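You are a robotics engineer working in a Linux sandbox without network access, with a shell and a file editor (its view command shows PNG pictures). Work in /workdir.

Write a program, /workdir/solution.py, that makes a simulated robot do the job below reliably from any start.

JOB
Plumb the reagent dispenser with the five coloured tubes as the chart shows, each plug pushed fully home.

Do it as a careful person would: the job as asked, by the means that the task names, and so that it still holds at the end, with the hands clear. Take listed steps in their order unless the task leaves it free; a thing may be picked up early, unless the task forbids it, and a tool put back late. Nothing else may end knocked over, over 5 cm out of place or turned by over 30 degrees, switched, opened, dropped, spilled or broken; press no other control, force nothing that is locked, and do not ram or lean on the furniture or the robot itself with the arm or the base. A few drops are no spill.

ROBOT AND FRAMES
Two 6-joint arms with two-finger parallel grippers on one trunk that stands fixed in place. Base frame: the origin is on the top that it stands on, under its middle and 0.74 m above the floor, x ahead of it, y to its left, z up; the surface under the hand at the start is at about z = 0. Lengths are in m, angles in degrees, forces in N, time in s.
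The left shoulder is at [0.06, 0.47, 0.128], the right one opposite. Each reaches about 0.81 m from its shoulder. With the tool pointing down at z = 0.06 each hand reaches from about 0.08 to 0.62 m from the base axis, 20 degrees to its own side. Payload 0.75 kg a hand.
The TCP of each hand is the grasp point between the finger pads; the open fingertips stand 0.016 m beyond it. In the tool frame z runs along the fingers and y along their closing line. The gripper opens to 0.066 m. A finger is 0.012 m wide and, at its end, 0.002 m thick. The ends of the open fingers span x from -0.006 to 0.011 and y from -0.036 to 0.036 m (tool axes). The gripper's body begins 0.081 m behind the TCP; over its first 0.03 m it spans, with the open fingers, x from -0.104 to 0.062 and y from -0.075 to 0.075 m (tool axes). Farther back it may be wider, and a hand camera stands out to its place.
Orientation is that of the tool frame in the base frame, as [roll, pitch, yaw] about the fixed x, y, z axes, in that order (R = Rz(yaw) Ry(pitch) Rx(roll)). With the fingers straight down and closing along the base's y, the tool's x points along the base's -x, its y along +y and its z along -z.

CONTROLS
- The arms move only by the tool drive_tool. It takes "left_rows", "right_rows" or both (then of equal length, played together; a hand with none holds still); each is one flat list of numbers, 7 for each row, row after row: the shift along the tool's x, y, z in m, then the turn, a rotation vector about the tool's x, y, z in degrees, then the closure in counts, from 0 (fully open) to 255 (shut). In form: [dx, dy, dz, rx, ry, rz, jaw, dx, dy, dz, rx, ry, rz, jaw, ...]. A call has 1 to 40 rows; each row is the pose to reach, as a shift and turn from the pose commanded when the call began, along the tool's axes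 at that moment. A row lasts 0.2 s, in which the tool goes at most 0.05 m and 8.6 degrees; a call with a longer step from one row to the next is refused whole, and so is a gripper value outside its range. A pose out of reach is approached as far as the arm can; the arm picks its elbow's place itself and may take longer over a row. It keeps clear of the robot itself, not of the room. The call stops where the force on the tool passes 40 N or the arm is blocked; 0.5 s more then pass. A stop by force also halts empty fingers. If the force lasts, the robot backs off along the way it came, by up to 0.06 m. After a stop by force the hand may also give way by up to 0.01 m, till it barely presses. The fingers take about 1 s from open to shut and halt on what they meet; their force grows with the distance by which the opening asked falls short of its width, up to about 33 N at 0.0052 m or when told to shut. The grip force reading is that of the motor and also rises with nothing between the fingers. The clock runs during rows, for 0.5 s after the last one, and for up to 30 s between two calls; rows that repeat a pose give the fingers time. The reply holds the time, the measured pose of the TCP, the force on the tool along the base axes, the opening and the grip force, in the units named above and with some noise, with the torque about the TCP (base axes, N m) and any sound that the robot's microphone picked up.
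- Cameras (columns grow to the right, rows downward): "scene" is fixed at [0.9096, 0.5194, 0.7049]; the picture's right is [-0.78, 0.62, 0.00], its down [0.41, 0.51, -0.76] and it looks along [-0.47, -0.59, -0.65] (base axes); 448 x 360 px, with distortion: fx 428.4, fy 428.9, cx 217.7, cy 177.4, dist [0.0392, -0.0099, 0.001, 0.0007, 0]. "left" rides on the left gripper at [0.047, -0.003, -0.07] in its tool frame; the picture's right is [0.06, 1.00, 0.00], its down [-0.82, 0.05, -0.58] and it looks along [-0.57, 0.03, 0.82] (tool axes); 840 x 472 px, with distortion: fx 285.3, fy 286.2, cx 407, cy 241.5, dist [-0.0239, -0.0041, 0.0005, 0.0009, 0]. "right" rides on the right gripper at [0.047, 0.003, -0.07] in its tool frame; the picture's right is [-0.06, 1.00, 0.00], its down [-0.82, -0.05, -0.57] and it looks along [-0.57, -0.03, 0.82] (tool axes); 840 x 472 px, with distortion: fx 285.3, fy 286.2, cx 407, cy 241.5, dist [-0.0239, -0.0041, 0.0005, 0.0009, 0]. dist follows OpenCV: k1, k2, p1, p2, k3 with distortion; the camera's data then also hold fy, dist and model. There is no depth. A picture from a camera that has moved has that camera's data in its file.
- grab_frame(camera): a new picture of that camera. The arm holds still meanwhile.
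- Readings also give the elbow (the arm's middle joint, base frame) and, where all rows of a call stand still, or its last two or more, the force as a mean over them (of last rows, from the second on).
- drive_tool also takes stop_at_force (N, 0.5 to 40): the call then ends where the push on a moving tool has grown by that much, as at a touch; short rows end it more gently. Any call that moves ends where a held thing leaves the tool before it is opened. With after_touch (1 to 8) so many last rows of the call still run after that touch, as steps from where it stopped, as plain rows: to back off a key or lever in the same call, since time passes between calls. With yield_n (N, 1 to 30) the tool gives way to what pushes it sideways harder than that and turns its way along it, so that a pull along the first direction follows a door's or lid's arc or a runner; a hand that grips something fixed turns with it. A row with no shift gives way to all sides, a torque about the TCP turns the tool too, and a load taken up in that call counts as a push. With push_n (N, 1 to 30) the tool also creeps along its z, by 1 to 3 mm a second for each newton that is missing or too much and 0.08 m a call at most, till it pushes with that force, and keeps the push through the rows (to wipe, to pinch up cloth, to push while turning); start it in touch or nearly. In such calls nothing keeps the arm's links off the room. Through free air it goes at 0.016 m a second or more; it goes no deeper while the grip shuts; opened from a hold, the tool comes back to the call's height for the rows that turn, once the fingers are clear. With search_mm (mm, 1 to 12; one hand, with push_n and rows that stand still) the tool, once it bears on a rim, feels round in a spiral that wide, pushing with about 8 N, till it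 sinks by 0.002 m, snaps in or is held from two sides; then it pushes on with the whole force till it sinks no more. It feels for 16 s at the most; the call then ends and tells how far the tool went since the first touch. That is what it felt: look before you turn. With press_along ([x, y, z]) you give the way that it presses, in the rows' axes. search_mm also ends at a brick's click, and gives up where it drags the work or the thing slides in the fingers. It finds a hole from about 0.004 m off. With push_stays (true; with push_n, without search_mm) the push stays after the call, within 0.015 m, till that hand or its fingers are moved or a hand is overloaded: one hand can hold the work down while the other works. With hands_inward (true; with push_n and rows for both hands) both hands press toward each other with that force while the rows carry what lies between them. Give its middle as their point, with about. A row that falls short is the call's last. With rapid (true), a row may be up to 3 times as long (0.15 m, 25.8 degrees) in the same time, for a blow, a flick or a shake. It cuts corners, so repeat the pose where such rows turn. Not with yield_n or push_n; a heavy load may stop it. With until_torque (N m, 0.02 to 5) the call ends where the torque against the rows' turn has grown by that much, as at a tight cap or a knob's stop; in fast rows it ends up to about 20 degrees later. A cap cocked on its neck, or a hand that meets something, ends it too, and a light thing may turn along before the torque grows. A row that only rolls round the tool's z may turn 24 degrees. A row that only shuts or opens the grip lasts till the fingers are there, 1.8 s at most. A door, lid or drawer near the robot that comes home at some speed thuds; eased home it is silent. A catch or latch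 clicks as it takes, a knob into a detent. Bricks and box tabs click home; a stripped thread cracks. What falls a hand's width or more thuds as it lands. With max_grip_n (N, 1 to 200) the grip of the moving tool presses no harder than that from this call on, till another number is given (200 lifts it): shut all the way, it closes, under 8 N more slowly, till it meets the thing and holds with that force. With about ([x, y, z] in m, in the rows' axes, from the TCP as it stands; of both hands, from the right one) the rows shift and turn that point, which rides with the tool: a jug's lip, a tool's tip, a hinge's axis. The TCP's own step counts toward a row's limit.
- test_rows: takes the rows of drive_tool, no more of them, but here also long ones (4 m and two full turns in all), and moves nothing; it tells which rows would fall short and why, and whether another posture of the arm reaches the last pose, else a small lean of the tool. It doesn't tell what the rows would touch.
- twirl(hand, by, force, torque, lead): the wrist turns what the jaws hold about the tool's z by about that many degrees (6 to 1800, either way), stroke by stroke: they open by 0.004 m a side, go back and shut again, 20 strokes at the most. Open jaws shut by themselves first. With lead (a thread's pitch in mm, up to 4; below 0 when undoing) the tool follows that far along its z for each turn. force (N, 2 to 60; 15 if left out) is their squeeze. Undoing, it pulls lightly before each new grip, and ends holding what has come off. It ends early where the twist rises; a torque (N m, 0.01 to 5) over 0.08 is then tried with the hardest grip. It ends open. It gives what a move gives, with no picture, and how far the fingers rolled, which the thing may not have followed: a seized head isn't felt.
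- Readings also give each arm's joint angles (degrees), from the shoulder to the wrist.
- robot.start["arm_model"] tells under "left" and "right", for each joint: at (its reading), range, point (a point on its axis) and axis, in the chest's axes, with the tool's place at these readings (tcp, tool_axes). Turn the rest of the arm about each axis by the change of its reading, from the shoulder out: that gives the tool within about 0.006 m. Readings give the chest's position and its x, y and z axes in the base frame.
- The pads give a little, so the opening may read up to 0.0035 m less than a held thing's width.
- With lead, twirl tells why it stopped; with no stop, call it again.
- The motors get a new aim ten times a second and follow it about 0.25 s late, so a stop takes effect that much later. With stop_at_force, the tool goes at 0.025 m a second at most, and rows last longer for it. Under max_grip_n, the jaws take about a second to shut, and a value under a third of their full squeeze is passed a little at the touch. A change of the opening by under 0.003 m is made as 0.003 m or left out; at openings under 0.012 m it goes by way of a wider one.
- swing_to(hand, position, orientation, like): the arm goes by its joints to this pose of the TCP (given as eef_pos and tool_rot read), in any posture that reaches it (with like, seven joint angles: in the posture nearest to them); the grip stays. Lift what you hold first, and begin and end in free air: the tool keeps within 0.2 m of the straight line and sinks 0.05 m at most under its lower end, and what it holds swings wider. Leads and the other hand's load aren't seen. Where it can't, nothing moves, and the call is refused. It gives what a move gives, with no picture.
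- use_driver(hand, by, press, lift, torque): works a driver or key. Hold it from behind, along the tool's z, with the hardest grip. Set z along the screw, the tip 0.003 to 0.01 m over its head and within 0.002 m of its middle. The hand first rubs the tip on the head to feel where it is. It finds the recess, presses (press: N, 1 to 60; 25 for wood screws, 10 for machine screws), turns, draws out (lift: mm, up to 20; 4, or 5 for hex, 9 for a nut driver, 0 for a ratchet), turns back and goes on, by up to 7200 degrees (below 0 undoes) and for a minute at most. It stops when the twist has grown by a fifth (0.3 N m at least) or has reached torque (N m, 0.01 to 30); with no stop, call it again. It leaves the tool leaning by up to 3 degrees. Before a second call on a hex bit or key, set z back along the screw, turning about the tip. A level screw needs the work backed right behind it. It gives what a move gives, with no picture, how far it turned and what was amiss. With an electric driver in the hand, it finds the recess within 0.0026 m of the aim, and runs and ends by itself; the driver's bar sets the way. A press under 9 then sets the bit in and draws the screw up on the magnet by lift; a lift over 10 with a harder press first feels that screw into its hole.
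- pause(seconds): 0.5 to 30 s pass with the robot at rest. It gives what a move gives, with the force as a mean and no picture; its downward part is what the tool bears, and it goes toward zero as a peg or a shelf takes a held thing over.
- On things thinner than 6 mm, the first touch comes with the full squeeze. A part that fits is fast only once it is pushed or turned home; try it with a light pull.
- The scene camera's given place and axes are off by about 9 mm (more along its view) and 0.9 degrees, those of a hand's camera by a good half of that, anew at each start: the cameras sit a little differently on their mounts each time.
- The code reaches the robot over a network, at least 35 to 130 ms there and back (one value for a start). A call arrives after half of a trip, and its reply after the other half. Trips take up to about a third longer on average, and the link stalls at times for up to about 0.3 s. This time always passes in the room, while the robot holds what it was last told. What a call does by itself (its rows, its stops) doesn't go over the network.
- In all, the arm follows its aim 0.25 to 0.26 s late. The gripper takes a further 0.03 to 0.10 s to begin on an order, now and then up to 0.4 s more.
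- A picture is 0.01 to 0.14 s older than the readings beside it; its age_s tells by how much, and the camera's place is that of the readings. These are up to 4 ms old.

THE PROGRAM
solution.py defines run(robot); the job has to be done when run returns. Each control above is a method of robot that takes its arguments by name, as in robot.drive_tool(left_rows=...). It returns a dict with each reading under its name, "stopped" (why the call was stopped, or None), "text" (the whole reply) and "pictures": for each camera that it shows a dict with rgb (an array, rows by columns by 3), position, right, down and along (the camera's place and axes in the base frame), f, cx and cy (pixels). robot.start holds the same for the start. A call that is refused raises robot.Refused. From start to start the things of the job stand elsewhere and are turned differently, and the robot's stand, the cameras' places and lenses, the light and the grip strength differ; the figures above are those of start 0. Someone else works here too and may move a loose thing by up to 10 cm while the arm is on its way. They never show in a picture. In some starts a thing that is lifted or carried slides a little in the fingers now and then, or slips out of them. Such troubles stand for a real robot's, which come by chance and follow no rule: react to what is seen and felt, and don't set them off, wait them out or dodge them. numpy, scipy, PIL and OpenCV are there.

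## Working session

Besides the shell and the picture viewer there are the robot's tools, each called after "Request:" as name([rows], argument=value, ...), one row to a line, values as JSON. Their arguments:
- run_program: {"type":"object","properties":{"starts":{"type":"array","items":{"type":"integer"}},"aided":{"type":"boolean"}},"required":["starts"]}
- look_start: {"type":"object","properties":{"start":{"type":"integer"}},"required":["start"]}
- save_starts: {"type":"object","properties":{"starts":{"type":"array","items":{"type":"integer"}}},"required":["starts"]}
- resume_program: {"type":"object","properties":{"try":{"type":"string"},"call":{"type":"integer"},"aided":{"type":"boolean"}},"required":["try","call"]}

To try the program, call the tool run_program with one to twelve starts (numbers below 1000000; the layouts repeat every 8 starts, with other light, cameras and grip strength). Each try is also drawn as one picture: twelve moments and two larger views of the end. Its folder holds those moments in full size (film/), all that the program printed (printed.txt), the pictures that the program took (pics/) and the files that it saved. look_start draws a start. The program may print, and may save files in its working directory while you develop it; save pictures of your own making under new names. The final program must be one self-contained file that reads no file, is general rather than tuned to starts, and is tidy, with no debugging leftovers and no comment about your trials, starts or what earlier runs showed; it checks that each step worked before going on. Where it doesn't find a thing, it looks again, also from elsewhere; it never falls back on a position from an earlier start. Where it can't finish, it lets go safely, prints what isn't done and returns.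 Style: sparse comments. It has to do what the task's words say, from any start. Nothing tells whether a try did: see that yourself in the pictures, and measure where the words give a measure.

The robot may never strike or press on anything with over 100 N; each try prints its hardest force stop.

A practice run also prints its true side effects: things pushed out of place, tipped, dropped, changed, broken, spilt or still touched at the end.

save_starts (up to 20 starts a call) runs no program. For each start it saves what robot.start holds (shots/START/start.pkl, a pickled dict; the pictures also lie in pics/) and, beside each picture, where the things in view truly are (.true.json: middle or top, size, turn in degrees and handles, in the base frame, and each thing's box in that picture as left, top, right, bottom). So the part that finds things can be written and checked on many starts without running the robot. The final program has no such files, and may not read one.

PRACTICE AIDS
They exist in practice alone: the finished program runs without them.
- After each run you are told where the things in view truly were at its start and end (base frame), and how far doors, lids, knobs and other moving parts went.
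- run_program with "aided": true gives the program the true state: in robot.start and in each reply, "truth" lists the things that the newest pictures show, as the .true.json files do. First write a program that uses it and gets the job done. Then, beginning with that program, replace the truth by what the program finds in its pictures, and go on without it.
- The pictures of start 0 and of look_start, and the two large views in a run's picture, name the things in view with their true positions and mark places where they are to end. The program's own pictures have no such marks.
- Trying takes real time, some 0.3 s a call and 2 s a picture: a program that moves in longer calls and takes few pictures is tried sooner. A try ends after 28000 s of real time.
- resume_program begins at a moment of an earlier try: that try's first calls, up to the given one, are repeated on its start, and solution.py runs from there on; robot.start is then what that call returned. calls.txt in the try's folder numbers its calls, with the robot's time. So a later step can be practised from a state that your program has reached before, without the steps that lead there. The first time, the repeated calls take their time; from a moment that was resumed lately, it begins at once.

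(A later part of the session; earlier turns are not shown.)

```bash
cd /workdir; cat src/p3_vision.py
```

```text
# ---------------------------------------------------------------- pictures

HUES = {"red": (2, 10), "orange": (24, 10), "yellow": (46, 11), "green": (134, 28), "blue": (222, 8), "pump": (208, 10)}
WHITE, CHROMA, SHADE = "white", "chroma", "shade"


class View:
    """One picture with its camera; `mask` is true where the robot's own fingers are in the way."""

    def __init__(self, picture):
        self.pose = Pose(picture["position"], orthonormal(np.array([picture[k] for k in ("right", "down", "along")]).T))
        self.focal = np.array([picture["f"], picture.get("fy", picture["f"])], float)
        self.centre = np.array([picture["cx"], picture["cy"]], float)
        self.dist = np.array(picture.get("dist", np.zeros(5)), float)
        rgb = cv2.GaussianBlur(np.asarray(picture["rgb"], np.float32), (0, 0), 0.6)
        pixels = rgb[::4, ::4].reshape(-1, 3)
        value = pixels.mean(1)
        grey = (value > 70) & (pixels.max(1) < 250) & (np.ptp(pixels, axis=1) < 0.25 * value)
        if grey.sum() > 200:
            rgb /= np.median(pixels[grey] / value[grey, None], 0)
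        self.rgb = rgb / max(np.percentile(value, 90), 120)
        self.mask = np.zeros(rgb.shape[:2], bool)
        self.layers = {}

    def at(self, pose):
        other = copy.copy(self)
        other.pose = pose
        return other

    def layer(self, name):
        if name not in self.layers:
            r, g, b = cv2.split(self.rgb)
            if name == WHITE:
                made = np.minimum(np.minimum(r, g), b)
            elif name == CHROMA:
                made = np.maximum(np.maximum(r, g), b) - self.layer(WHITE)
            elif name == SHADE:
                made = 0.7 * np.log(np.maximum(np.maximum(r, g), b) + 0.1)
            elif name.endswith("tint"):
                made = self.rgb @ (1.5 * np.sqrt(2 / 3) * np.cos(np.radians(HUES[name.split()[0]][0] - np.array([0, 120, 240]))))
            elif name == "hsv":
                made = cv2.cvtColor(self.rgb, cv2.COLOR_RGB2HSV)
            else:
                hue, width = HUES[name]
                h, _, v = cv2.split(self.layer("hsv"))
                made = np.clip(2 * (1.25 - np.abs(wrap(h - hue)) / width), 0, 1) * self.layer(CHROMA) / (v + 0.08)
                made = np.clip(made / (0.4 if name == "pump" else 0.55), 0, 1.3)
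            self.layers[name] = made.astype(np.float32)
        return self.layers[name]

    def depth(self, points):
        return self.pose.into(points)[..., 2]

    def project(self, points):
        """Pixels of the points; far outside the picture for those behind or beside the camera."""
        p = self.pose.into(points)
        xy = p[..., :2] / np.maximum(p[..., 2:], 1e-4)
        x, y = xy[..., 0], xy[..., 1]
        k1, k2, p1, p2, k3 = self.dist
        r = np.minimum(x * x + y * y, 4.0)
        radial = 1 + r * (k1 + r * (k2 + r * k3))
        near = r < 4
        uv = np.stack([x * radial + near * (2 * p1 * x * y + p2 * (r + 2 * x * x)),
                       y * radial + near * (p1 * (r + 2 * y * y) + 2 * p2 * x * y)], -1)
        return np.where(p[..., 2:] > 1e-3, uv * self.focal + self.centre, -1e4).clip(-1e4, 1e4)

    def rays(self, uv):
        uv = np.asarray(uv, float)
        matrix = np.array([[self.focal[0], 0, self.centre[0]], [0, self.focal[1], self.centre[1]], [0, 0, 1]])
        xy = cv2.undistortPoints(uv.reshape(-1, 1, 2), matrix, self.dist).reshape(uv.shape)
        return unit(np.concatenate([xy, np.ones(xy.shape[:-1] + (1,))], -1)) @ self.pose.R.T

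    def on_level(self, uv, z):
        rays = self.rays(uv)
        return self.pose.p + rays * (z - self.pose.p[2]) / np.minimum(rays[..., 2:], -1e-3)

    def shows(self, uv, margin=2):
        height, width = self.mask.shape
        u, v = np.round(uv[..., 0]).astype(int), np.round(uv[..., 1]).astype(int)
        inside = (u >= margin) & (u < width - margin) & (v >= margin) & (v < height - margin)
        return inside & ~self.mask[v.clip(0, height - 1), u.clip(0, width - 1)]

    def pixel_rates(self, points, normals, pivot):
        """How far the points move along their picture normals, per shift and turn about the pivot."""
        p = self.pose.into(points)
        n = normals * self.focal / p[:, 2:]
        pull = np.c_[n, -np.sum(n * p[:, :2], 1) / p[:, 2]] @ self.pose.R.T
        return np.c_[pull, np.cross(points - pivot, pull)]


def sample(image, uv):
    flat = np.asarray(uv, np.float32).reshape(-1, 2)
    values = ndimage.map_coordinates(image, flat.T[::-1], order=1, mode="nearest")
    return values.reshape(np.shape(uv)[:-1])


class Edges:
    """Points on model outlines; `sign` tells whether the picture's `layer` rises (1), falls (-1) or does either (0) toward `inside`."""

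    def __init__(self, points, tangents, inside, layer, sign, weight=1.0):
        self.points, self.tangents, self.layer, self.sign, self.weight = points, tangents, layer, sign, weight
        self.inside = np.broadcast_to(inside, points.shape)

    def only(self, keep):
        return Edges(self.points[keep], self.tangents[keep], self.inside[keep], self.layer, self.sign, self.weight)

    def placed(self, frame):
        return Edges(frame.out(self.points), self.tangents @ frame.R.T, frame.out(self.inside), self.layer, self.sign, self.weight)

    def measure(self, view, reach):
        """Points, outward picture normals, pixel offsets of the nearest good edge, and weights (0 where none)."""
        uv = view.project(self.points)
        along = unit(view.project(self.points + 1e-4 * self.tangents) - uv)
        normal = np.c_[along[:, 1], -along[:, 0]]
        inward = view.project(self.points + 1e-4 * unit(self.inside - self.points)) - uv
        normal *= np.where(np.sum(normal * inward, 1) > 0, -1, 1)[:, None]
        keep = view.shows(uv, 3) & view.shows(uv + 3 * normal) & view.shows(uv - 3 * normal)
        points, uv, along, normal = self.points[keep], uv[keep], along[keep], normal[keep]
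        if not len(points):
            return points, normal, np.zeros(0), np.zeros(0)
        steps = np.arange(-np.ceil(reach) - 2, np.ceil(reach) + 2.1, 0.5)
        line = uv[:, None] + steps[:, None] * normal[:, None]
        profile = sum(sample(view.layer(self.layer), line + t * along[:, None]) for t in (-1, 0, 1)) / 3
        slope, steps = profile[:, :-4] - profile[:, 4:], steps[2:-2]
        slope = self.sign * slope if self.sign else np.abs(slope)
        peak = (slope[:, 1:-1] >= slope[:, :-2]) & (slope[:, 1:-1] > slope[:, 2:])
        score = peak * slope[:, 1:-1].clip(0, 0.3) * np.exp(-0.5 * (steps[1:-1] / reach) ** 2)
        best, row = score.argmax(1) + 1, np.arange(len(points))
        before, top, after = (slope[row, best + k] for k in (-1, 0, 1))
        offset = steps[best] + 0.25 * ((before - after) / np.minimum(before - 2 * top + after, -1e-6)).clip(-1, 1)
        weight = (score.max(1) > 0) * np.clip((top - 0.035) / 0.12, 0, 1)
        return points, normal, offset, weight * self.weight


def circle(centre, radius, count):
    out = level(np.arange(count) * 360 / count)
    return np.asarray(centre) + radius * out, np.cross(UP, out), out


def post_outline(post, eye, count, whole_top=False):
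    top, tangents, out = circle(np.r_[post.xy, post.z[1]], post.radius, count)
    bottom = top - UP * np.ptp(post.z)
    facing = np.sum(out * (eye - top), 1) > 0
    use_top = whole_top | (facing != (eye[2] > post.z[1]))
    use_bottom = facing != (eye[2] < post.z[0])
    middle = np.r_[post.xy, post.z.mean()]
    points, directions = [top[use_top], bottom[use_bottom]], [tangents[use_top], tangents[use_bottom]]
    inside = [np.tile(np.r_[post.xy, post.z[1]] if whole_top else middle, (use_top.sum(), 1)), np.tile(middle, (use_bottom.sum(), 1))]
    away = eye - middle
    if norm(away[:2]) > 2 * post.radius and abs(away[2]) < 1.5 * norm(away[:2]):
        spread = np.degrees(np.arccos(post.radius / norm(away[:2])))
        sides = middle + post.radius * level(heading(away) + np.array([-spread, spread]))
        sides = (sides[:, None] + np.ptp(post.z) * np.array([-0.25, 0, 0.25])[:, None] * UP).reshape(-1, 3)
        points, directions, inside = points + [sides], directions + [np.tile(UP, (6, 1))], inside + [np.tile(middle, (6, 1))]
    return np.vstack(points), np.vstack(directions), np.vstack(inside)


def box_outline(box, eye, spacing, lowest=0.012):
    ends = np.array([box.lo, box.hi])
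    facing = np.array([eye < box.lo, eye > box.hi])
    points, tangents = [np.zeros((0, 3))], [np.zeros((0, 3))]
    for k, a, b in itertools.product(range(3), (0, 1), (0, 1)):
        i, j = (k + 1) % 3, (k + 2) % 3
        if facing[a, i] != facing[b, j]:
            line = np.zeros((max(int((box.hi[k] - box.lo[k]) / spacing), 2), 3))
            line[:, k] = np.linspace(box.lo[k] + 0.004, box.hi[k] - 0.004, len(line))
            line[:, i], line[:, j] = ends[a, i], ends[b, j]
            points.append(line[line[:, 2] > lowest])
            tangents.append(np.tile(np.eye(3)[k], (len(points[-1]), 1)))
    return np.vstack(points), np.vstack(tangents), ends.mean(0)


def dispenser_edges(eye, plugged=()):
    """The outlines that an eye at this place in the dispenser's frame should see."""
    groups = [Edges(*box_outline(block, eye, 0.005), WHITE, -1, 0.5) for block in (VALVE, PUMP)]
    groups += [Edges(*post_outline(cap, eye, 28), CHROMA, 1, 0.4) for cap in CAPS]
    for name, collar in zip(PORTS, COLLARS):
        top = np.r_[collar.xy, collar.z[1]]
        groups.append(Edges(*post_outline(collar, eye, 24, whole_top=name != "nozzle"), WHITE, 1))
        if name not in plugged and eye[2] > top[2] + 0.1 * norm(eye - top):
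            groups.append(Edges(*circle(top, BORE_RADIUS, 12)[:2], top, WHITE, -1))
    return [g.only(~hidden_by(DISPENSER[1:], eye, g.points)) for g in groups]


def merged(groups):
    kinds = {}
    for g in groups:
        kinds.setdefault((g.layer, g.sign, g.weight), []).append(g)
    return [Edges(*(np.vstack([getattr(g, k) for g in same]) for k in ("points", "tangents", "inside")), *kind)
            for kind, same in kinds.items()]


class Fit:
    """A fitted frame with its information matrix and the share of its outline that was found."""

    def __init__(self, frame, info, found, share):
        self.frame, self.info, self.found, self.share = frame, info, found, share


def fit_frame(views, outline, frame, pivot, prior, reaches, start=None):
    """Moves `frame` till its outline lies on the pictures' edges.

    `prior` is the information on a shift and a turn about `pivot` from `frame`; the search begins at `start`.
    """
    first = Pose(pivot).inverse() @ frame
    x = np.zeros(6) if start is None else Pose(pivot).step_to(start @ first.inverse())
    for reach in reaches:
        now = Pose(pivot).nudged(x) @ first
        rates, offsets, weights = [np.zeros((0, 6))], [np.zeros(0)], [np.zeros(0)]
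        for view in views:
            for group in merged(outline(now.into(view.pose.p))):
                points, normals, offset, weight = group.placed(now).measure(view, reach)
                rates.append(view.pixel_rates(points, normals, pivot + x[:3]))
                offsets.append(offset)
                weights.append(weight)
        rates, offsets, weights = np.vstack(rates), np.concatenate(offsets), np.concatenate(weights)
        step = np.zeros(6)
        for scale in (reach, reach / 2, reach / 3, reach / 3):
            w = weights / (1 + ((offsets - rates @ step) / scale) ** 2) ** 2
            info = rates.T * w @ rates
            step = np.linalg.solve(info + prior, rates.T * w @ offsets - prior @ x)
        x = np.r_[x[:3] + step[:3], turn_vector(turn(step[3:]) @ turn(x[3:]))]
    found = int(np.sum((weights > 0.1) & (np.abs(offsets - rates @ step) < 1.0)))
    return Fit(Pose(pivot).nudged(x) @ first, info, found, found / max(len(offsets), 1))


def spread(metres, degrees):
    return np.diag(np.r_[np.broadcast_to(metres, 3), np.radians(np.broadcast_to(degrees, 3))] ** -2.0)


def dispenser_marks():
    """Surface points of the dispenser by what they look like."""
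    marks = {colour: circle(np.r_[cap.xy, cap.z[1]], 0.016, 10)[0] for colour, cap in zip(("red", "yellow", "blue"), CAPS)}
    marks["collar"] = np.vstack([circle((0, y, z), 0.0065, 4)[0] for y, z in PORTS.values()])
    for name, block in (("dark", VALVE), ("pump", PUMP)):
        g = grid(x=(-0.023, -0.015), y=np.linspace(block.lo[1] + 0.006, block.hi[1] - 0.006, 6))
        top = np.c_[g["x"], g["y"], np.full(len(g["x"]), block.hi[2])]
        ys = np.array([y for y, _ in PORTS.values() if block.lo[1] < y < block.hi[1]])
        between = [(0, y, block.hi[2]) for y in np.r_[ys - 0.016, ys + 0.016]]
        front = [(block.hi[0], y, 0.012) for y in g["y"][:6]]
        marks[name] = np.vstack([top, between, front])
    return marks


def mark_map(view, name, blur):
    """How much each pixel speaks for a mark of this kind within about `blur` pixels."""
    key = (name, blur)
    if key not in view.layers:
        white, chroma = view.layer(WHITE), view.layer(CHROMA)
        if name.endswith("ink"):
            made = np.max([view.layer(colour) for colour in COLOURS if name in ("ink", f"{colour} ink")], 0).clip(0, 1)
            made = made * np.clip((cv2.blur(white, (25, 25)) - 0.2) / 0.15, 0, 1)
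            made = cv2.dilate(made, np.ones((int(1.5 * blur) | 1,) * 2)) + 0.3
        elif name == "collar":
            made = np.clip((white - 0.4) / 0.3, 0, 1)
        elif name == "dark":
            made = np.clip((0.55 - white - 2 * chroma) / 0.15, 0, 1)
        else:
            made = view.layer(name).clip(0, 1)
        view.layers[key] = cv2.GaussianBlur(made, (0, 0), blur / 2 if name.endswith("ink") else blur) - 0.35
    return view.layers[key]


def mark_score(view, pixels, blur):
    """How well the marks match at these pixels (name: array of trials x marks x 2); unseen marks count as neutral."""
    total = 0
    for name, uv in pixels.items():
        image = mark_map(view, name, blur)
        u, v = (np.round(uv[..., k]).astype(int).clip(0, image.shape[1 - k] - 1) for k in (0, 1))
        total = total + np.sum(view.shows(uv) * image[v, u], -1)
    return total


def seen_marks(eye):
    return {name: points[~hidden_by(DISPENSER, eye, points)] for name, points in dispenser_marks().items()}


def search_frame(views, marks, start, stages):
    """The upright frame near `start` whose marks match the pictures best, and its score."""
    centre, score = np.array([*start.p[:2], heading(start.R[:, 0])]), 0
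    for metres, steps, degrees, turns, blur in stages:
        g = grid(x=np.linspace(-metres, metres, steps), y=np.linspace(-metres, metres, steps), yaw=np.linspace(-degrees, degrees, turns))
        trials = centre + np.c_[g["x"], g["y"], g["yaw"]]
        shifts, back = trials[:, None] * [1, 1, 0], np.swapaxes(rz(trials[:, 2]), 1, 2)
        score = sum(mark_score(view, {k: view.project(shifts + p @ back) for k, p in marks(view.pose.p - centre * [1, 1, 0]).items()}, blur)
                    for view in views)
        centre = trials[np.argmax(score)]
    return Pose(centre * [1, 1, 0], rz(centre[2])), score.max()


def find_dispenser(view):
    return search_frame([view], seen_marks, Pose((0.3, 0, 0)), ((0.3, 41, 36, 19, 4), (0.016, 9, 5, 11, 1.5)))


def on_chart(across, up):
    g = grid(across=across, up=up)
    return CHART_FACE.out(np.c_[0 * g["up"], g["across"], g["up"]])


def chart_marks(_):
    marks = {f"{colour} ink": on_chart(KEY_ACROSS + np.array([-0.011, 0, 0.011]), [up]) for colour, up in zip(COLOURS, KEY_UP)}
    marks["ink"] = on_chart(DOTS_ACROSS, [DOTS_UP, DOTS_UP + 0.012])
    return marks


def find_chart(views, start, metres):
    """The chart's frame, searched for within so many metres of `start`, and its score."""
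    stages = ((metres, int(metres / 0.006) | 1, 36, 13, 4), (0.018, 10, 8, 9, 2.5), (0.005, 6, 2, 5, 1))
    return search_frame(views, chart_marks, start, stages)


def read_chart(views, frame):
    """The two ports of each colour, from the dots over the ports' names; None unless all dots are legible."""
    dots = frame.out(on_chart(DOTS_ACROSS, DOTS_UP + np.array([-0.002, 0.002, 0.01, 0.018]))).reshape(len(PORTS), -1, 3)
    votes = np.zeros((len(PORTS), len(COLOURS)))
    for view in views:
        uv = view.project(dots)
        vivid = view.shows(uv) * ~hidden_by(DISPENSER, view.pose.p, dots) * np.clip(sample(view.layer(CHROMA), uv) / 0.1 - 1.5, 0, 1)
        votes += np.array([np.mean(vivid * sample(view.layer(colour), uv), 1) for colour in COLOURS]).T
    wanted = {colour: [port for port, vote in zip(PORTS, votes) if vote[k] > 0.12 + 0.6 * vote.sum()] for k, colour in enumerate(COLOURS)}
    return wanted if all(len(ports) == 2 for ports in wanted.values()) else None


def sight_dispenser(view, metres, degrees, plugged=()):
    """The camera's pose as the dispenser shows it, given how far off the view's own pose may be."""
    eye, start = view.pose.p, Pose()
    if degrees > 1.2:
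        marks = seen_marks(eye)
        for reach, blur in ((2 * degrees + np.degrees(metres / 0.2), 4), (1.5, 2)):
            g = grid(a=np.linspace(-reach, reach, 13), b=np.linspace(-reach, reach, 13), c=np.linspace(-1, 1, 5) * min(reach, 5),
                     d=np.linspace(-1, 1, 3) * metres * blur / 4)
            turns = turn(np.radians(np.c_[g["a"], g["b"], g["c"]]) @ view.pose.R.T)
            shifts = g["d"][:, None] * view.pose.R[:, 2]
            pixels = {k: view.project(eye + shifts[:, None] + (start.out(p) - eye) @ np.swapaxes(turns, 1, 2)) for k, p in marks.items()}
            best = np.argmax(mark_score(view, pixels, blur) - 0.01 * (g["a"] ** 2 + g["b"] ** 2 + g["c"] ** 2))
            start = Pose(eye + shifts[best], turns[best]) @ start.shifted(-eye)
    fit = fit_frame([view], lambda e: dispenser_edges(e, plugged), Pose(), eye, spread(metres, degrees), (8, 6, 4, 3, 2, 2), start)
    return Fit(fit.frame.inverse() @ view.pose, fit.info, fit.found, fit.share)


def finger_outline(gap, sign, upper=1.0, lower=1.0):
    """A finger's silhouette for its hand's camera: upper edge, tip and lower edge, as three pairs of points."""
    top, bottom, outside = np.array([[0.00753, 0.00067, 0.0172], [-0.00271, 0.00067, 0.0172], [0.00753, 0.00208, 0.0172]])
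    lines = [(outside + upper * np.array([0.00815, 0.01931, -0.0422]), outside), (top, bottom),
             (bottom, bottom + lower * np.array([-0.01517, 0.00416, -0.0422]))]
    return (np.array(lines) + [0, gap / 2, 0]) * [1, sign, 1]


def finger_edges(gap):
    groups = []
    for sign in (-1, 1):
        for a, b in finger_outline(gap, sign):
            points = np.linspace(a, b, int(norm(b - a) / 0.0015) + 4)[2:-2]
            groups.append(Edges(points, np.tile(unit(b - a), (len(points), 1)), (0, sign * (gap / 2 + 0.003), 0), WHITE, -1))
    return groups


def sight_fingers(views, gap):
    """The camera's pose in the tool's frame, from views that stand at its given one."""
    eye = views[0].pose
    edges = merged(finger_edges(gap))[0]
    inward = 0.0015 * unit(np.cross(edges.tangents, edges.points - eye.p))
    inward *= np.sign(np.sum(inward * (edges.inside - edges.points), 1))[:, None]
    light = cv2.GaussianBlur(np.max([view.layer(WHITE) for view in views], 0).clip(0, 0.5), (0, 0), 2)
    g = grid(x=np.arange(-14, 15, 2), y=np.arange(-14, 15, 2), z=np.arange(-24, 25, 3))
    shifts = 0.001 * np.c_[g["x"], g["y"], g["z"]] @ eye.R.T
    outer, inner = (sample(light, views[0].project(edges.points + s * inward + shifts[:, None])) for s in (-1, 1))
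    start = Pose(shifts[np.argmax(np.sum(outer - 1.5 * inner, 1))])
    fit = fit_frame(views, lambda _: finger_edges(gap), Pose(), eye.p, spread(0.008, 0.5), (8, 5, 3, 2, 2), start)
    return Fit(fit.frame.inverse() @ eye, fit.info / len(views), fit.found, fit.share)


def mask_fingers(view, mount, gap, margin):
    mask = np.zeros(view.mask.shape, np.uint8)
    for sign in (-1, 1):
        line = view.at(mount).project(finger_outline(gap, sign, 1.2, 2.0).reshape(-1, 3))
        far = line[0] + [sign * 1000, -100]
        cv2.fillPoly(mask, [np.round(np.vstack([far, line, [far[0], line[-1, 1]]])).astype(np.int32)], 1)
    view.mask = cv2.dilate(mask, cv2.getStructuringElement(cv2.MORPH_ELLIPSE, (2 * margin + 1,) * 2)) > 0
```

```bash
cd /workdir; cat src/p4_plugs.py src/p5_arm.py
```

```text
# ---------------------------------------------------------------- plugs in pictures

def hexagon(z):
    return BODY_RADIUS * level(30 + 60 * np.arange(6)) + z * UP


def plug_edges(eye, colour, near=False):
    """The outline of a plug for an eye at this place in the plug's frame; from near, its facets and its nose too."""
    ring = hexagon(0)
    following = np.roll(ring, -1, 0)
    facing = unit(ring + following) @ eye > BODY_RADIUS * np.cos(np.pi / 6)
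    outline, creases = [], []
    for k in range(6):
        line = (ring[k] + np.linspace(-0.85, 0.85, 12)[:, None] * BODY_HALF * UP, np.tile(UP, (12, 1)))
        if facing[k] or facing[k - 1]:
            (outline if facing[k] != facing[k - 1] else creases).append(line)
        for end in (-1, 1):
            if facing[k] != (end * eye[2] > BODY_HALF):
                outline.append((ring[k] + np.linspace(0.14, 0.86, 5)[:, None] * (following[k] - ring[k]) + end * BODY_HALF * UP,
                                np.tile(unit(following[k] - ring[k]), (5, 1))))
    hull = Post((0, 0), BODY_RADIUS + 0.0005, (-BODY_HALF - 0.001, BODY_HALF + 0.001))
    tail = Post((0, 0), SLEEVE.radius + 0.0008, (SLEEVE.z[0] - 0.004, SLEEVE.z[1]))
    tube = Post((0, 0), TUBE_RADIUS + 0.001, (SLEEVE.z[0] - 0.01, SLEEVE.z[0] - 0.0005))

    layer = f"{colour} tint" if near else colour

    def against(edges, *parts):
        return edges.only(~hidden_by(parts, eye, eye + 3 * (edges.points - eye)))

    body = against(Edges(*map(np.vstack, zip(*outline or [(np.zeros((0, 3)),) * 2])), np.zeros(3), layer, 1), tail)
    groups = [body.only(~NOSE.hides(eye, body.points)), against(Edges(*post_outline(SLEEVE, eye, 20), layer, 1, 0.5), hull, tube)]
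    if near:
        groups.append(against(Edges(*post_outline(NOSE, eye, 20), WHITE, 0, 0.5), hull))
        groups += [Edges(*line, np.zeros(3), SHADE, 0, 0.7) for line in creases]
    return groups


def plug_frame(centre, axis, top=UP):
    """A plug with this axis and with a flat toward `top`; arrays allowed."""
    axis = unit(axis)
    y = unit(np.cross(axis, top) + [0, 1e-9, 0])
    return Pose(centre, np.stack([np.cross(y, axis), y, axis], -1))


class Plug:
    """A plug with the pictures that show it."""

    def __init__(self, colour, frame, views=(), score=0.0):
        self.colour, self.frame, self.views, self.score = colour, frame, list(views), score

    @property
    def axis(self):
        return self.frame.R[:, 2]

    @property
    def lying(self):
        return self.frame.p[2] < 0.0105 and abs(self.axis[2]) < 0.15


PATCH = np.stack(np.meshgrid(*[np.arange(-24, 25) * 0.001] * 2), -1)


def plug_templates(axes):
    """Weights on PATCH that favour a plug's colour inside its silhouette; the axes are given in the patch's frame."""
    along = unit(axes[:, :2] + 1e-6)[:, None, None]
    flat, deep = norm(axes[:, :2])[:, None, None], axes[:, 2, None, None]
    u, v = np.sum(PATCH * along, -1), np.abs(PATCH[..., 0] * along[..., 1] - PATCH[..., 1] * along[..., 0])

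    def part(z, radius, grown=0.0):
        bulge = np.abs(deep) * np.sqrt(np.maximum(radius ** 2 - v * v, 0)) + grown
        return (v < radius + grown) & (u > z[0] * flat - bulge) & (u < z[1] * flat + bulge)

    body, near = (part((-BODY_HALF, BODY_HALF), 0.0075, grown) for grown in (0, 0.004))
    sleeve, nose = part(SLEEVE.z, SLEEVE.radius) & ~body, part(NOSE.z, NOSE.radius) & (~body | (deep < 0))
    weights = np.select([nose, body, sleeve, near & ~part((-0.03, 0), 0.0045)], [-2.0, 1.0, 2.0, -1.0], 0)
    return (weights / np.abs(weights).sum((1, 2), keepdims=True)).reshape(len(axes), -1).astype(np.float32)


def plug_scores(view, colour, centres, axes, screens=DISPENSER[1:6]):
    """How well a plug matches at each of these nearby centres with each axis, from -1 to 1."""
    ray = unit(centres[0] - view.pose.p)
    right = unit(np.cross(view.pose.R[:, 1], ray))
    basis = np.array([right, np.cross(ray, right), ray])
    points = centres[:, None] + PATCH.reshape(-1, 2) @ basis[:2]
    uv = view.project(points)
    shown = view.shows(uv) & ~hidden_by(screens, view.pose.p, points[0] - 0.02 * ray)
    return (shown * (2 * sample(view.layer(colour), uv).clip(0, 1) - 1)).astype(np.float32) @ plug_templates(axes @ basis.T).T


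def blobs(view, colour):
    """Rays through the thick patches of the colour, each with the distance at which it would be a plug."""
    thick = cv2.distanceTransform(((view.layer(colour) > 0.5) & ~view.mask).astype(np.uint8), cv2.DIST_L2, 5)
    thick = cv2.GaussianBlur(thick, (0, 0), 1.5)
    rows, columns = np.nonzero((thick >= cv2.dilate(thick, np.ones((7, 7)))) & (thick > 2.5))
    uv, radii, keep = np.c_[columns, rows].astype(float), thick[rows, columns], []
    for k in np.argsort(-radii)[:200]:
        if all(norm(uv[k] - uv[j]) > 1.3 * radii[j] for j in keep):
            keep.append(k)
    if not keep:
        return []
    rays = view.rays(uv[keep])
    return list(zip(rays, BODY_FLAT * view.focal[0] / radii[keep] / (rays @ view.pose.R[:, 2]) ** 1.5))


def plug_places(views, colour, possible):
    """Where plugs may be: where a blob's ray meets the table, or the ray of a blob in another view."""
    def fits(distance, expected):
        return 0.55 < distance / expected < 1.6

    rays = [(view.pose.p, ray, far) for view in views for ray, far in blobs(view, colour) if far < 0.9]
    places = [eye + ray * (BODY_FLAT - eye[2]) / ray[2] for eye, ray, far in rays if ray[2] < -0.15 and fits((BODY_FLAT - eye[2]) / ray[2], far)]
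    for (a, u, u_far), (b, v, v_far) in itertools.combinations(rays, 2):
        if norm(a - b) > 0.02 and u @ v < 0.99:
            s, t = np.linalg.lstsq(np.c_[u, -v], b - a, rcond=None)[0]
            middle = (a + s * u + b + t * v) / 2
            if fits(s, u_far) and fits(t, v_far) and norm(a + s * u - middle) < 0.004 and middle[2] > 0.012:
                places.append(middle)
    kept = []
    for place in places:
        if possible(place) and all(norm(place - k) > 0.005 for k in kept):
            kept.append(place)
    return kept


def match_plug(views, colour, place):
    """The best plug near the place, with its score in each view."""
    lying = place[2] < 0.012
    g = grid(yaw=np.arange(0, 360, 10 if lying else 15), dip=(0,) if lying else (-25, 0, 20, 40, 58, 72, 84))
    axes = (rz(g["yaw"]) @ ry(g["dip"]))[..., 0]
    g = grid(x=(0, -2, 2, -4, 4), y=(0, -2, 2, -4, 4), z=(0,) if lying else (0, -3, 3))
    centres = place + 0.001 * np.c_[g["x"], g["y"], g["z"]]
    scores = np.array([plug_scores(view, colour, centres, axes) for view in views])
    i, j = np.unravel_index(np.argmax(scores.sum(0)), scores.shape[1:])
    return plug_frame(centres[i], axes[j]), scores[:, i, j]


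def refine_plug(views, colour, frame, metres, degrees, reaches=(5, 4, 3, 2, 2), near=False):
    """Fits a plug's outline; the leeway is given along and about the plug's own axes."""
    axes = np.kron(np.eye(2), frame.R)
    return fit_frame(views, lambda eye: plug_edges(eye, colour, near), frame, frame.p, axes @ spread(metres, degrees) @ axes.T, reaches)


def refine_any_roll(views, colour, frame, metres, degrees):
    """The better of two close fits: with the hexagon as it is, and turned by half a facet."""
    rough = refine_plug(views, colour, frame, metres, degrees, (8, 6, 4)).frame
    return max((refine_plug(views, colour, rough @ Pose(R=rz(roll)), metres, degrees, (4, 4, 3, 2, 2), True) for roll in (0, 30)),
               key=lambda fit: fit.share)


def find_plugs(views, colour, possible):
    """The plugs of the colour at places that pass the test `possible`, the clearest first."""
    found = []
    for place in plug_places(views, colour, possible):
        seeing = [view for view in views if view.shows(view.project(place), 6) and not hidden_by(DISPENSER, view.pose.p, place[None])[0]]
        if seeing:
            frame, scores = match_plug(seeing, colour, place)
            if scores.max() > 0.5 and np.sum(scores > 0.35) >= (1 if place[2] < 0.012 else 2):
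                found.append(Plug(colour, frame, [view for view, score in zip(seeing, scores) if score > 0.35], scores.sum()))
    plugs = []
    for plug in sorted(found, key=lambda p: -p.score - 0.1 * p.lying):
        eye = plug.views[0].pose.p
        if all(norm(np.cross(unit(p.frame.p - eye), plug.frame.p - eye)) > 0.011 for p in plugs):
            leeway = ((0.001, 0.002, 0.002), (8, 3, 3)) if plug.lying else (0.003, (12, 12, 20))
            plug.frame = refine_plug(plug.views, colour, plug.frame, *leeway).frame
            plugs.append(plug)
    return plugs


# ---------------------------------------------------------------- the arms

class Trouble(Exception):
    """A step that did not work."""


class Link:
    """Calls the robot and keeps its newest readings."""

    def __init__(self, robot):
        self.robot, self.readings = robot, dict(robot.start)

    def call(self, name, **arguments):
        try:
            reply = getattr(self.robot, name)(**arguments)
        except self.robot.Refused as refusal:
            raise Trouble(f"{name} was refused: {refusal}") from refusal
        self.readings.update(reply)
        return reply

    def picture(self, camera):
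        return View(self.call("grab_frame", camera=camera)["pictures"][camera])


def whitener(info, floor):
    return np.linalg.cholesky(np.linalg.inv(np.linalg.inv(info + np.eye(6)) + np.linalg.inv(floor))).T


class Arm:
    """One arm with its camera. Poses are true ones in the dispenser's frame; postures are joint readings."""

    def __init__(self, link, side):
        self.link, self.side = link, side
        self.nominal = self.chain = Chain(link.robot.start, side)
        first = View(link.robot.start["pictures"][side])
        self.given_mount = self.mount = self.nominal.tool(self.q).inverse() @ first.pose
        self.finger_views, self.finger_fit = [first.at(self.mount)], None
        self.first_shoulder, self.sightings, self.errors = self.nominal.shoulder, [], np.zeros(17)
        self.aim, self.bias, self.jaw, self.held = None, np.zeros(6), 0, None

    def reading(self, name):
        return self.link.readings[f"{self.side}_{name}"]

    @property
    def q(self):
        return self.nominal.solve(Pose(self.reading("eef_pos"), Rotation.from_euler("xyz", self.reading("tool_rot"), degrees=True).as_matrix()))

    @property
    def gap(self):
        return float(self.reading("width"))

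    @property
    def tool(self):
        return self.chain.tool(self.q)

    @property
    def grasp(self):
        """The tool's pose in the frame of the held plug, whose x is taken toward the hand."""
        return plug_frame(self.held.frame.p, self.held.axis, -UP).inverse()

    def stand_in(self, frame):
        self.first_shoulder = frame.inverse() @ self.nominal.shoulder
        self.sightings, self.errors = [], np.zeros(17)
        self.chain = self.nominal.changed(self.first_shoulder, np.zeros(6))

    def look(self):
        view = self.link.picture(self.side)
        if len(self.finger_views) < 4 and self.jaw == 0:
            self.finger_views.append(view.at(self.given_mount))
            self.finger_fit = sight_fingers(self.finger_views, self.gap)
            self.mount = self.finger_fit.frame
        view.pose = self.tool @ self.mount
        mask_fingers(view, self.mount, self.gap, 2)
        return view

    def sight(self, view, plugged=()):
        """Puts the view where the dispenser shows it to be and learns from that; tells whether it could."""
        metres, degrees = ((0.015, 4.0), (0.008, 2.5), (0.005, 1.5), (0.002, 0.5))[min(len(self.sightings), 3)]
        fit = sight_dispenser(view, metres, degrees, plugged)
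        if fit.found < 120 or fit.share < 0.5:
            return False
        view.pose = fit.frame
        self.sightings.append((self.q, fit.frame, whitener(fit.info, spread(0.001, 0.15))))
        self.calibrate()
        return True

    def calibrate(self):
        """Fits the shoulder's place, the joints' offsets and the camera's mount to all sightings."""
        postures, poses, weights = zip(*self.sightings)
        seen = Pose([pose.p for pose in poses], [pose.R for pose in poses])
        sigma = np.r_[0.02, 0.02, 0.002, np.radians([0.15, 0.15, 3]), 1, 1, 2.5, 2.5, 2.5]
        fingers = whitener(25 * self.finger_fit.info + spread(0.01, 0.4), spread(0.0003, 0.1))

        def model(x):
            return self.nominal.changed(self.first_shoulder.nudged(x[:6]), np.r_[0, x[6:11]]), self.finger_fit.frame.nudged(x[11:])

        def misfit(x):
            chain, mount = model(x)
            eye = chain.tool(np.array(postures)) @ mount
            steps = np.c_[seen.p - eye.p, turn_vector(seen.R @ np.swapaxes(eye.R, 1, 2))]
            return np.r_[apply(np.array(weights), steps).ravel(), x[:11] / sigma, fingers @ x[11:]]

        self.errors = least_squares(misfit, self.errors, x_scale=np.r_[sigma, [0.002] * 6], loss="soft_l1", f_scale=2, max_nfev=12).x
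        self.chain, self.mount = model(self.errors)

    def swing(self, q):
        """Goes by the joints; afterwards the commanded pose is known."""
        aim = q - self.chain.slop(q)[0]
        pose = self.nominal.tool(aim)
        reply = self.link.call("swing_to", hand=self.side, position=pose.p.tolist(), like=np.insert(aim, 2, 0).tolist(),
                               orientation=Rotation.from_matrix(pose.R).as_euler("xyz", degrees=True).tolist())
        self.aim = None if reply["stopped"] else aim
        return reply

    def rows(self, aims):
        steps = self.nominal.tool(self.aim).inverse() @ self.nominal.tool(aims)
        return np.c_[steps.p, np.degrees(turn_vector(steps.R)), np.full(len(aims), self.jaw)].ravel().tolist()

    def aims_for(self, path):
        """Aims that make the soft joints follow the postures."""
        sag, band = self.chain.slop(path)
        moves = np.diff(np.vstack([self.q, path]), axis=0)
        lead, leads = (self.aim - self.q + sag[0] + self.bias).clip(-band[0], band[0]), []
        for move, limit in zip(moves, band):
            lead = (lead + 6 * move).clip(-limit, limit)
            leads.append(lead)
        return path - sag - self.bias + np.array(leads)

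    def straight(self, pose):
        path = self.chain.solve(self.tool.line_to(pose))
        if self.chain.slack(path).min() < min(self.chain.slack(self.q), 0) - 3:
            raise Trouble("a pose is out of reach")
        return path

    def slide(self, pose, pace=0.02):
        follow([self], self.straight(pose)[:, None], pace)

    def settle(self, pose, tolerance=0.0007, tries=3):
        """Goes straight to the pose and corrects what the joints fall short of."""
        for _ in range(tries):
            self.slide(pose, 0.01)
            if norm(self.tool.p - pose.p) < tolerance:
                break

    def bear(self, shift):
        """Shifts the aim without regard to where the hand gets to; tells what was heard."""
        if self.aim is None:
            self.swing(self.q)
        start = self.chain.tool(self.aim)
        return drive([self], self.chain.solve(start.line_to(start.shifted(shift), 0.002))[:, None])

    def grip(self, gap):
        if self.aim is None:
            self.swing(self.q)
        jaw = int(np.clip(255 * (1 - gap / FULL_GAP), 0, 255))
        if jaw != self.jaw or abs(self.gap - gap) > 0.02:
            self.jaw, self.held = jaw, None
            drive([self], self.aim[None, None])


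def drive(arms, aims):
    """Plays the aims (rows x arms x joints) and tells what was heard. After a stop the commanded poses are unknown."""
    heard = ""
    for part in np.array_split(aims, (len(aims) + 39) // 40):
        reply = arms[0].link.call("drive_tool", **{f"{arm.side}_rows": arm.rows(part[:, k]) for k, arm in enumerate(arms)})
        heard += "".join(line for line in reply["text"].splitlines() if line.startswith("heard"))
        for k, arm in enumerate(arms):
            arm.aim = None if reply["stopped"] else part[-1, k]
        if reply["stopped"]:
            raise Trouble(f"the arm was stopped: {reply['stopped']}")
    return heard


def paced(arms, path, pace, degrees=6.5):
    """The path (rows x arms x joints) in rows of at most `pace` metres, without its first one."""
    fine, cost = dense(path, 1.0), 1e-9
    for k, arm in enumerate(arms):
        tools = arm.chain.tool(fine[:, k])
        turns = np.degrees(norm(turn_vector(tools.R[1:] @ np.swapaxes(tools.R[:-1], 1, 2))))
        cost = np.maximum(cost, np.maximum(norm(np.diff(tools.p, axis=0)) / pace, turns / degrees))
    cost = np.r_[0, np.cumsum(cost)]
    marks = np.linspace(0, cost[-1], int(cost[-1]) + 2)[1:]
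    return np.apply_along_axis(lambda joint: np.interp(marks, cost, joint), 0, fine)


def follow(arms, path, pace=0.035):
    """Takes the arms through the postures (rows x arms x joints) together."""
    for arm in arms:
        if arm.aim is None:
            arm.swing(arm.q)
    path = paced(arms, np.concatenate([[[arm.q for arm in arms]], path]), pace)
    aims = np.stack([np.vstack([arm.aim, arm.aims_for(path[:, k])]) for k, arm in enumerate(arms)], 1)
    drive(arms, np.concatenate([paced(arms, aims[k:k + 2], 0.048, 8.3) for k in range(len(path))]))
    for k, arm in enumerate(arms):
        arm.bias = (arm.bias + 0.3 * (arm.q - path[-1, k])).clip(-0.4, 0.4)
```

```bash
cd /workdir; cat src/p6_room.py src/p7_survey.py
```

```text
# ---------------------------------------------------------------- keeping clear

TABLE = Box((-2, 2), (-2, 2), (-1, 0))
BEHIND = [Box((-0.06, 0), (-0.25, 0.36), (0, 0.305), CHART_FACE.shifted([-0.07, 0, 0]))]


def stem(port):
    """A seated plug with the start of its tube."""
    y, z = PORTS[port]
    return [Post((0, y), BODY_RADIUS, (0, z + 2 * BODY_HALF)), Post((0, y), SLEEVE.radius, (0, z + 0.04))]


class Room:
    """What the arms have to keep clear of, in the dispenser's frame."""

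    def __init__(self, arms):
        self.arms, self.chart, self.plugged, self.hanging = arms, BEHIND, {}, []
        self.random = np.random.default_rng(0)

    def other(self, arm):
        return self.arms[arm is self.arms[0]]

    @property
    def base(self):
        """The robot's base frame."""
        arm = max(self.arms, key=lambda a: len(a.sightings))
        return arm.chain.shoulder @ arm.nominal.shoulder.inverse()

    def fixtures(self):
        return DISPENSER + [TABLE, MAST.placed(self.base)] + self.chart

    def solids(self):
        return self.fixtures() + self.hanging + [part for port in self.plugged for part in stem(port)]

    def spheres(self, arm, q, gap=None, tips=True):
        gap = arm.gap if gap is None else gap
        centres, radii = arm.chain.spheres(q, gap)
        if not tips:
            return centres, radii
        ends = [[0.0025, s * (gap / 2 + 0.003), 0.011] for s in (-1, 1)]
        if arm.held:
            ends += list(arm.held.frame.out([0.016 * UP, 0 * UP]))
        tool = arm.chain.tool(q)
        ends = tool.p[..., None, :] + np.array(ends) @ np.swapaxes(tool.R, -1, -2)
        return np.concatenate([centres, ends], -2), np.r_[radii, [0.007] * ends.shape[-2]]

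    def free(self, arm, q, solids=None, **hand):
        """The least distance from the arm in these postures to the solids."""
        centres, radii = self.spheres(arm, q, **hand)
        return (distance_to(self.solids() if solids is None else solids, centres) - radii).min(-1)

    def apart(self, arm, q, theirs=None, **hand):
        """The least distance between the arm in these postures and the other one, less a margin."""
        other = self.other(arm)
        (a, ra), (b, rb) = self.spheres(arm, q, **hand), self.spheres(other, other.q if theirs is None else theirs)
        squares = np.sum(a * a, -1)[..., None] + np.sum(b * b, -1)[..., None, :] - 2 * a @ np.swapaxes(b, -1, -2)
        return (np.sqrt(np.maximum(squares, 0)) - ra[:, None] - rb).min((-1, -2)) - 0.01

    def clearance(self, arm, q, **hand):
        return np.minimum(self.free(arm, q, **hand), self.apart(arm, q, **hand))

    def ways(self, arms, ends):
        """Lists of corners between the two ends (each arms x joints), the plainest first."""
        def lifted(end, heights):
            heights = np.broadcast_to(heights, len(arms))
            return np.array([arm.chain.solve(arm.chain.tool(q).shifted(h * UP)) for arm, q, h in zip(arms, ends[end], heights)])

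        yield []
        for a, b in sorted(itertools.product((0, 0.04, 0.08, 0.14), repeat=2), key=sum)[1:]:
            yield [lifted(0, a), lifted(1, b)]
        for scatter in np.linspace(3, 35, 300):
            part = self.random.uniform(0, 1, (len(arms), 6 if self.random.random() < 0.5 else 1))
            via = ends[0] + part * (ends[1] - ends[0]) + scatter * (0.6 * self.random.normal(size=ends[0].shape) - [0, 0.6, 0, 0, 0, 0])
            yield [lifted(0, self.random.uniform(0, 0.08, len(arms))), via, lifted(1, self.random.uniform(0, 0.08, len(arms)))]

    def route(self, goals, margin=0.02, allowed=None):
        """A clear path (rows x arms x joints) to the goals (arm: posture) that passes the test `allowed`, or None."""
        arms = list(goals)
        ends = np.array([[arm.q for arm in arms], list(goals.values())])
        solids = self.solids()

        def distances(path):
            between = self.apart(arms[0], path[:, 0], path[:, 1] if len(arms) > 1 else None)
            return np.stack([self.free(arm, path[:, k], solids) for k, arm in enumerate(arms)] + [between], 1)

        at_ends = distances(ends)
        for way in self.ways(arms, ends):
            if way and min(arm.chain.slack(np.array(way)[:, k]).min() for k, arm in enumerate(arms)) < -2:
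                continue
            path = dense(np.array([ends[0], *way, ends[1]]), 2.5)
            places = [arm.chain.tool(path[:, k]).p for k, arm in enumerate(arms)]
            gone = np.stack([norm(p[:, None] - p[[0, -1]]) for p in places], -1)
            gone = np.concatenate([gone, gone.max(-1, keepdims=True)], -1)
            needed = np.minimum(margin, (at_ends - 0.003 + 0.2 * gone).min(1))
            if (allowed is None or allowed(dict(zip(arms, np.swapaxes(path, 0, 1))))) and np.all(distances(path) >= needed):
                return path
        return None

    def go(self, goals, pace=0.035, **options):
        path = self.route(goals, **options)
        if path is None:
            raise Trouble("no clear way for the arm")
        follow(list(goals), path, pace)

    def viewpoints(self, arm, target, distances, steepness=(55, 90), headings=(0, 360), count=1500, near=None):
        """Clear postures whose camera sees the target ahead of the fingers, the nearest to `near` or the present one first."""
        draw = self.random.uniform
        sight = (rz(draw(*headings, count)) @ ry(draw(*steepness, count)))[..., 0]
        x = unit(np.cross(np.cross(sight, level(draw(0, 360, count))), sight))
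        R = np.stack([x, np.cross(sight, x), sight], -1) @ ry(12)
        eyes = target - sight * draw(*distances, count)[:, None]
        q = arm.chain.solve(Pose(eyes - apply(R, arm.mount.p), R))
        keep = arm.chain.slack(q) > 5
        keep[keep] = [not hidden_by(DISPENSER, eye, target[None] + 0.004 * UP)[0] for eye in eyes[keep]]
        q = q[keep]
        q = q[self.clearance(arm, q) > 0.03] if len(q) else q
        return q[np.argsort(norm((q - (arm.q if near is None else near)) * [2, 2, 2, 1, 1, 0.7]))]


# ---------------------------------------------------------------- getting to know the bench

class Survey:
    """Finds the dispenser, the chart and the tubes, and calibrates the arms on the way."""

    def __init__(self, link, room):
        self.link, self.room, self.views = link, room, []

    def park(self, arm):
        outward = 1 if arm.side == "left" else -1
        q = arm.nominal.solve(Pose((0.36, 0.44 * outward, 0.26), ry(170)))
        if np.abs(q - arm.q).max() > 5:
            self.room.go({arm: q})

    def view(self, arm, postures):
        """A picture from the first of the postures that the arm can get to, or None."""
        for q in postures[:4]:
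            path = self.room.route({arm: q})
            if path is not None:
                follow([arm], path)
                return arm.look()
        return None

    @staticmethod
    def new_postures(arm, postures, eyes=None):
        """The postures, first those that are far from these eyes, or else from the arm's earlier sightings."""
        if eyes is None:
            novelty = cdist(postures, [q for q, _, _ in arm.sightings]).min(1) / 60
        else:
            novelty = cdist((arm.chain.tool(postures) @ arm.mount).p, eyes + [9 * UP]).min(1) / 0.15
        return postures[np.argsort(-np.minimum(novelty, 1), kind="stable")]

    def first_sight(self, arm):
        """Looks for the dispenser, first where the arm believes it to be."""
        side = 0.08 if arm.side == "left" else -0.12
        elsewhere = [self.room.base.out((x, y + side, 0.06)) for y in (0, -side) for x in (0.25, 0.4, 0.12)]
        for target in [np.array([0, side, 0.06]), np.array([0.02, 0, 0.06])] + elsewhere:
            postures = self.room.viewpoints(arm, target, (0.27, 0.34), (60, 90), count=3000)
            view = self.view(arm, postures[np.abs(arm.chain.tool(postures).R[:, 1, 1]) > 0.85])
            if view is None:
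                continue
            base = arm.chain.shoulder @ arm.nominal.shoulder.inverse()
            frame, score = find_dispenser(view.at(base.inverse() @ view.pose))
            if score > 12:
                arm.stand_in(frame)
                view.pose = arm.tool @ arm.mount
                if arm.sight(view):
                    return
                arm.stand_in(base.inverse())
        raise Trouble("the dispenser was not found")

    def calibrate(self, arm):
        self.first_sight(arm)
        side = 1 if arm.side == "left" else -1
        for x, y in itertools.islice(itertools.cycle(((0, 0), (0.03, 0.15), (0.08, 0.04), (0.08, 0.14))), 10):
            target = np.array([x, side * y - 0.03, 0.12 if side * y < -0.06 and x < 0.05 else 0.065])
            view = self.view(arm, self.new_postures(arm, self.room.viewpoints(arm, target, (0.24, 0.32), (60, 90))))
            if view is not None and arm.sight(view):
                self.views.append(view)
            if len(arm.sightings) >= 5:
                return
        raise Trouble("the dispenser could not be seen well enough")

    def study_chart(self, arm, scene):
        """Finds the chart and returns what it says."""
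        views = list(self.views)
        frame, score = find_chart(views + [scene], Pose((-0.25, 0.05, 0)), 0.25)
        for attempt in range(8):
            target = frame.out(on_chart([self.room.random.uniform(-0.1, 0.1) if attempt else -0.03], [0.17]))[0]
            if score < 12 and attempt % 2:
                target = np.array([-0.25, self.room.random.uniform(-0.15, 0.2), 0.15])
            if attempt in (3, 6):
                self.park(arm)
                arm = self.room.other(arm)
            far = 0.12 - target[0]
            postures = self.room.viewpoints(arm, target, (far, far + 0.15), (10, 60), (130, 230), 6000)
            view = self.view(arm, self.new_postures(arm, postures, [view.pose.p for view in views[len(self.views):]]))
            if view is None:
                continue
            views.append(view)
            frame, score = find_chart(views, Pose((-0.25, 0.05, 0)), 0.25)
            wanted = read_chart(views, frame)
            if wanted:
                self.room.chart = [part.placed(frame) for part in CHART]
                return wanted
        raise Trouble("the chart could not be read")

    def begin(self):
        """Returns the two ports of each colour."""
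        left, right = self.room.arms
        frame, _ = find_dispenser(View(self.link.robot.start["pictures"]["scene"]))
        for arm in self.room.arms:
            arm.stand_in(frame)
        for arm in self.room.arms:
            self.park(arm)
        scene = self.link.picture("scene")
        frame, _ = find_dispenser(scene)
        for arm in self.room.arms:
            arm.stand_in(frame)
        self.calibrate(left)
        self.park(left)
        right.stand_in(self.room.base.inverse())
        self.calibrate(right)
        wanted = self.study_chart(right, scene.at(self.room.base @ scene.pose))
        for arm in self.room.arms:
            self.park(arm)
        return wanted
```

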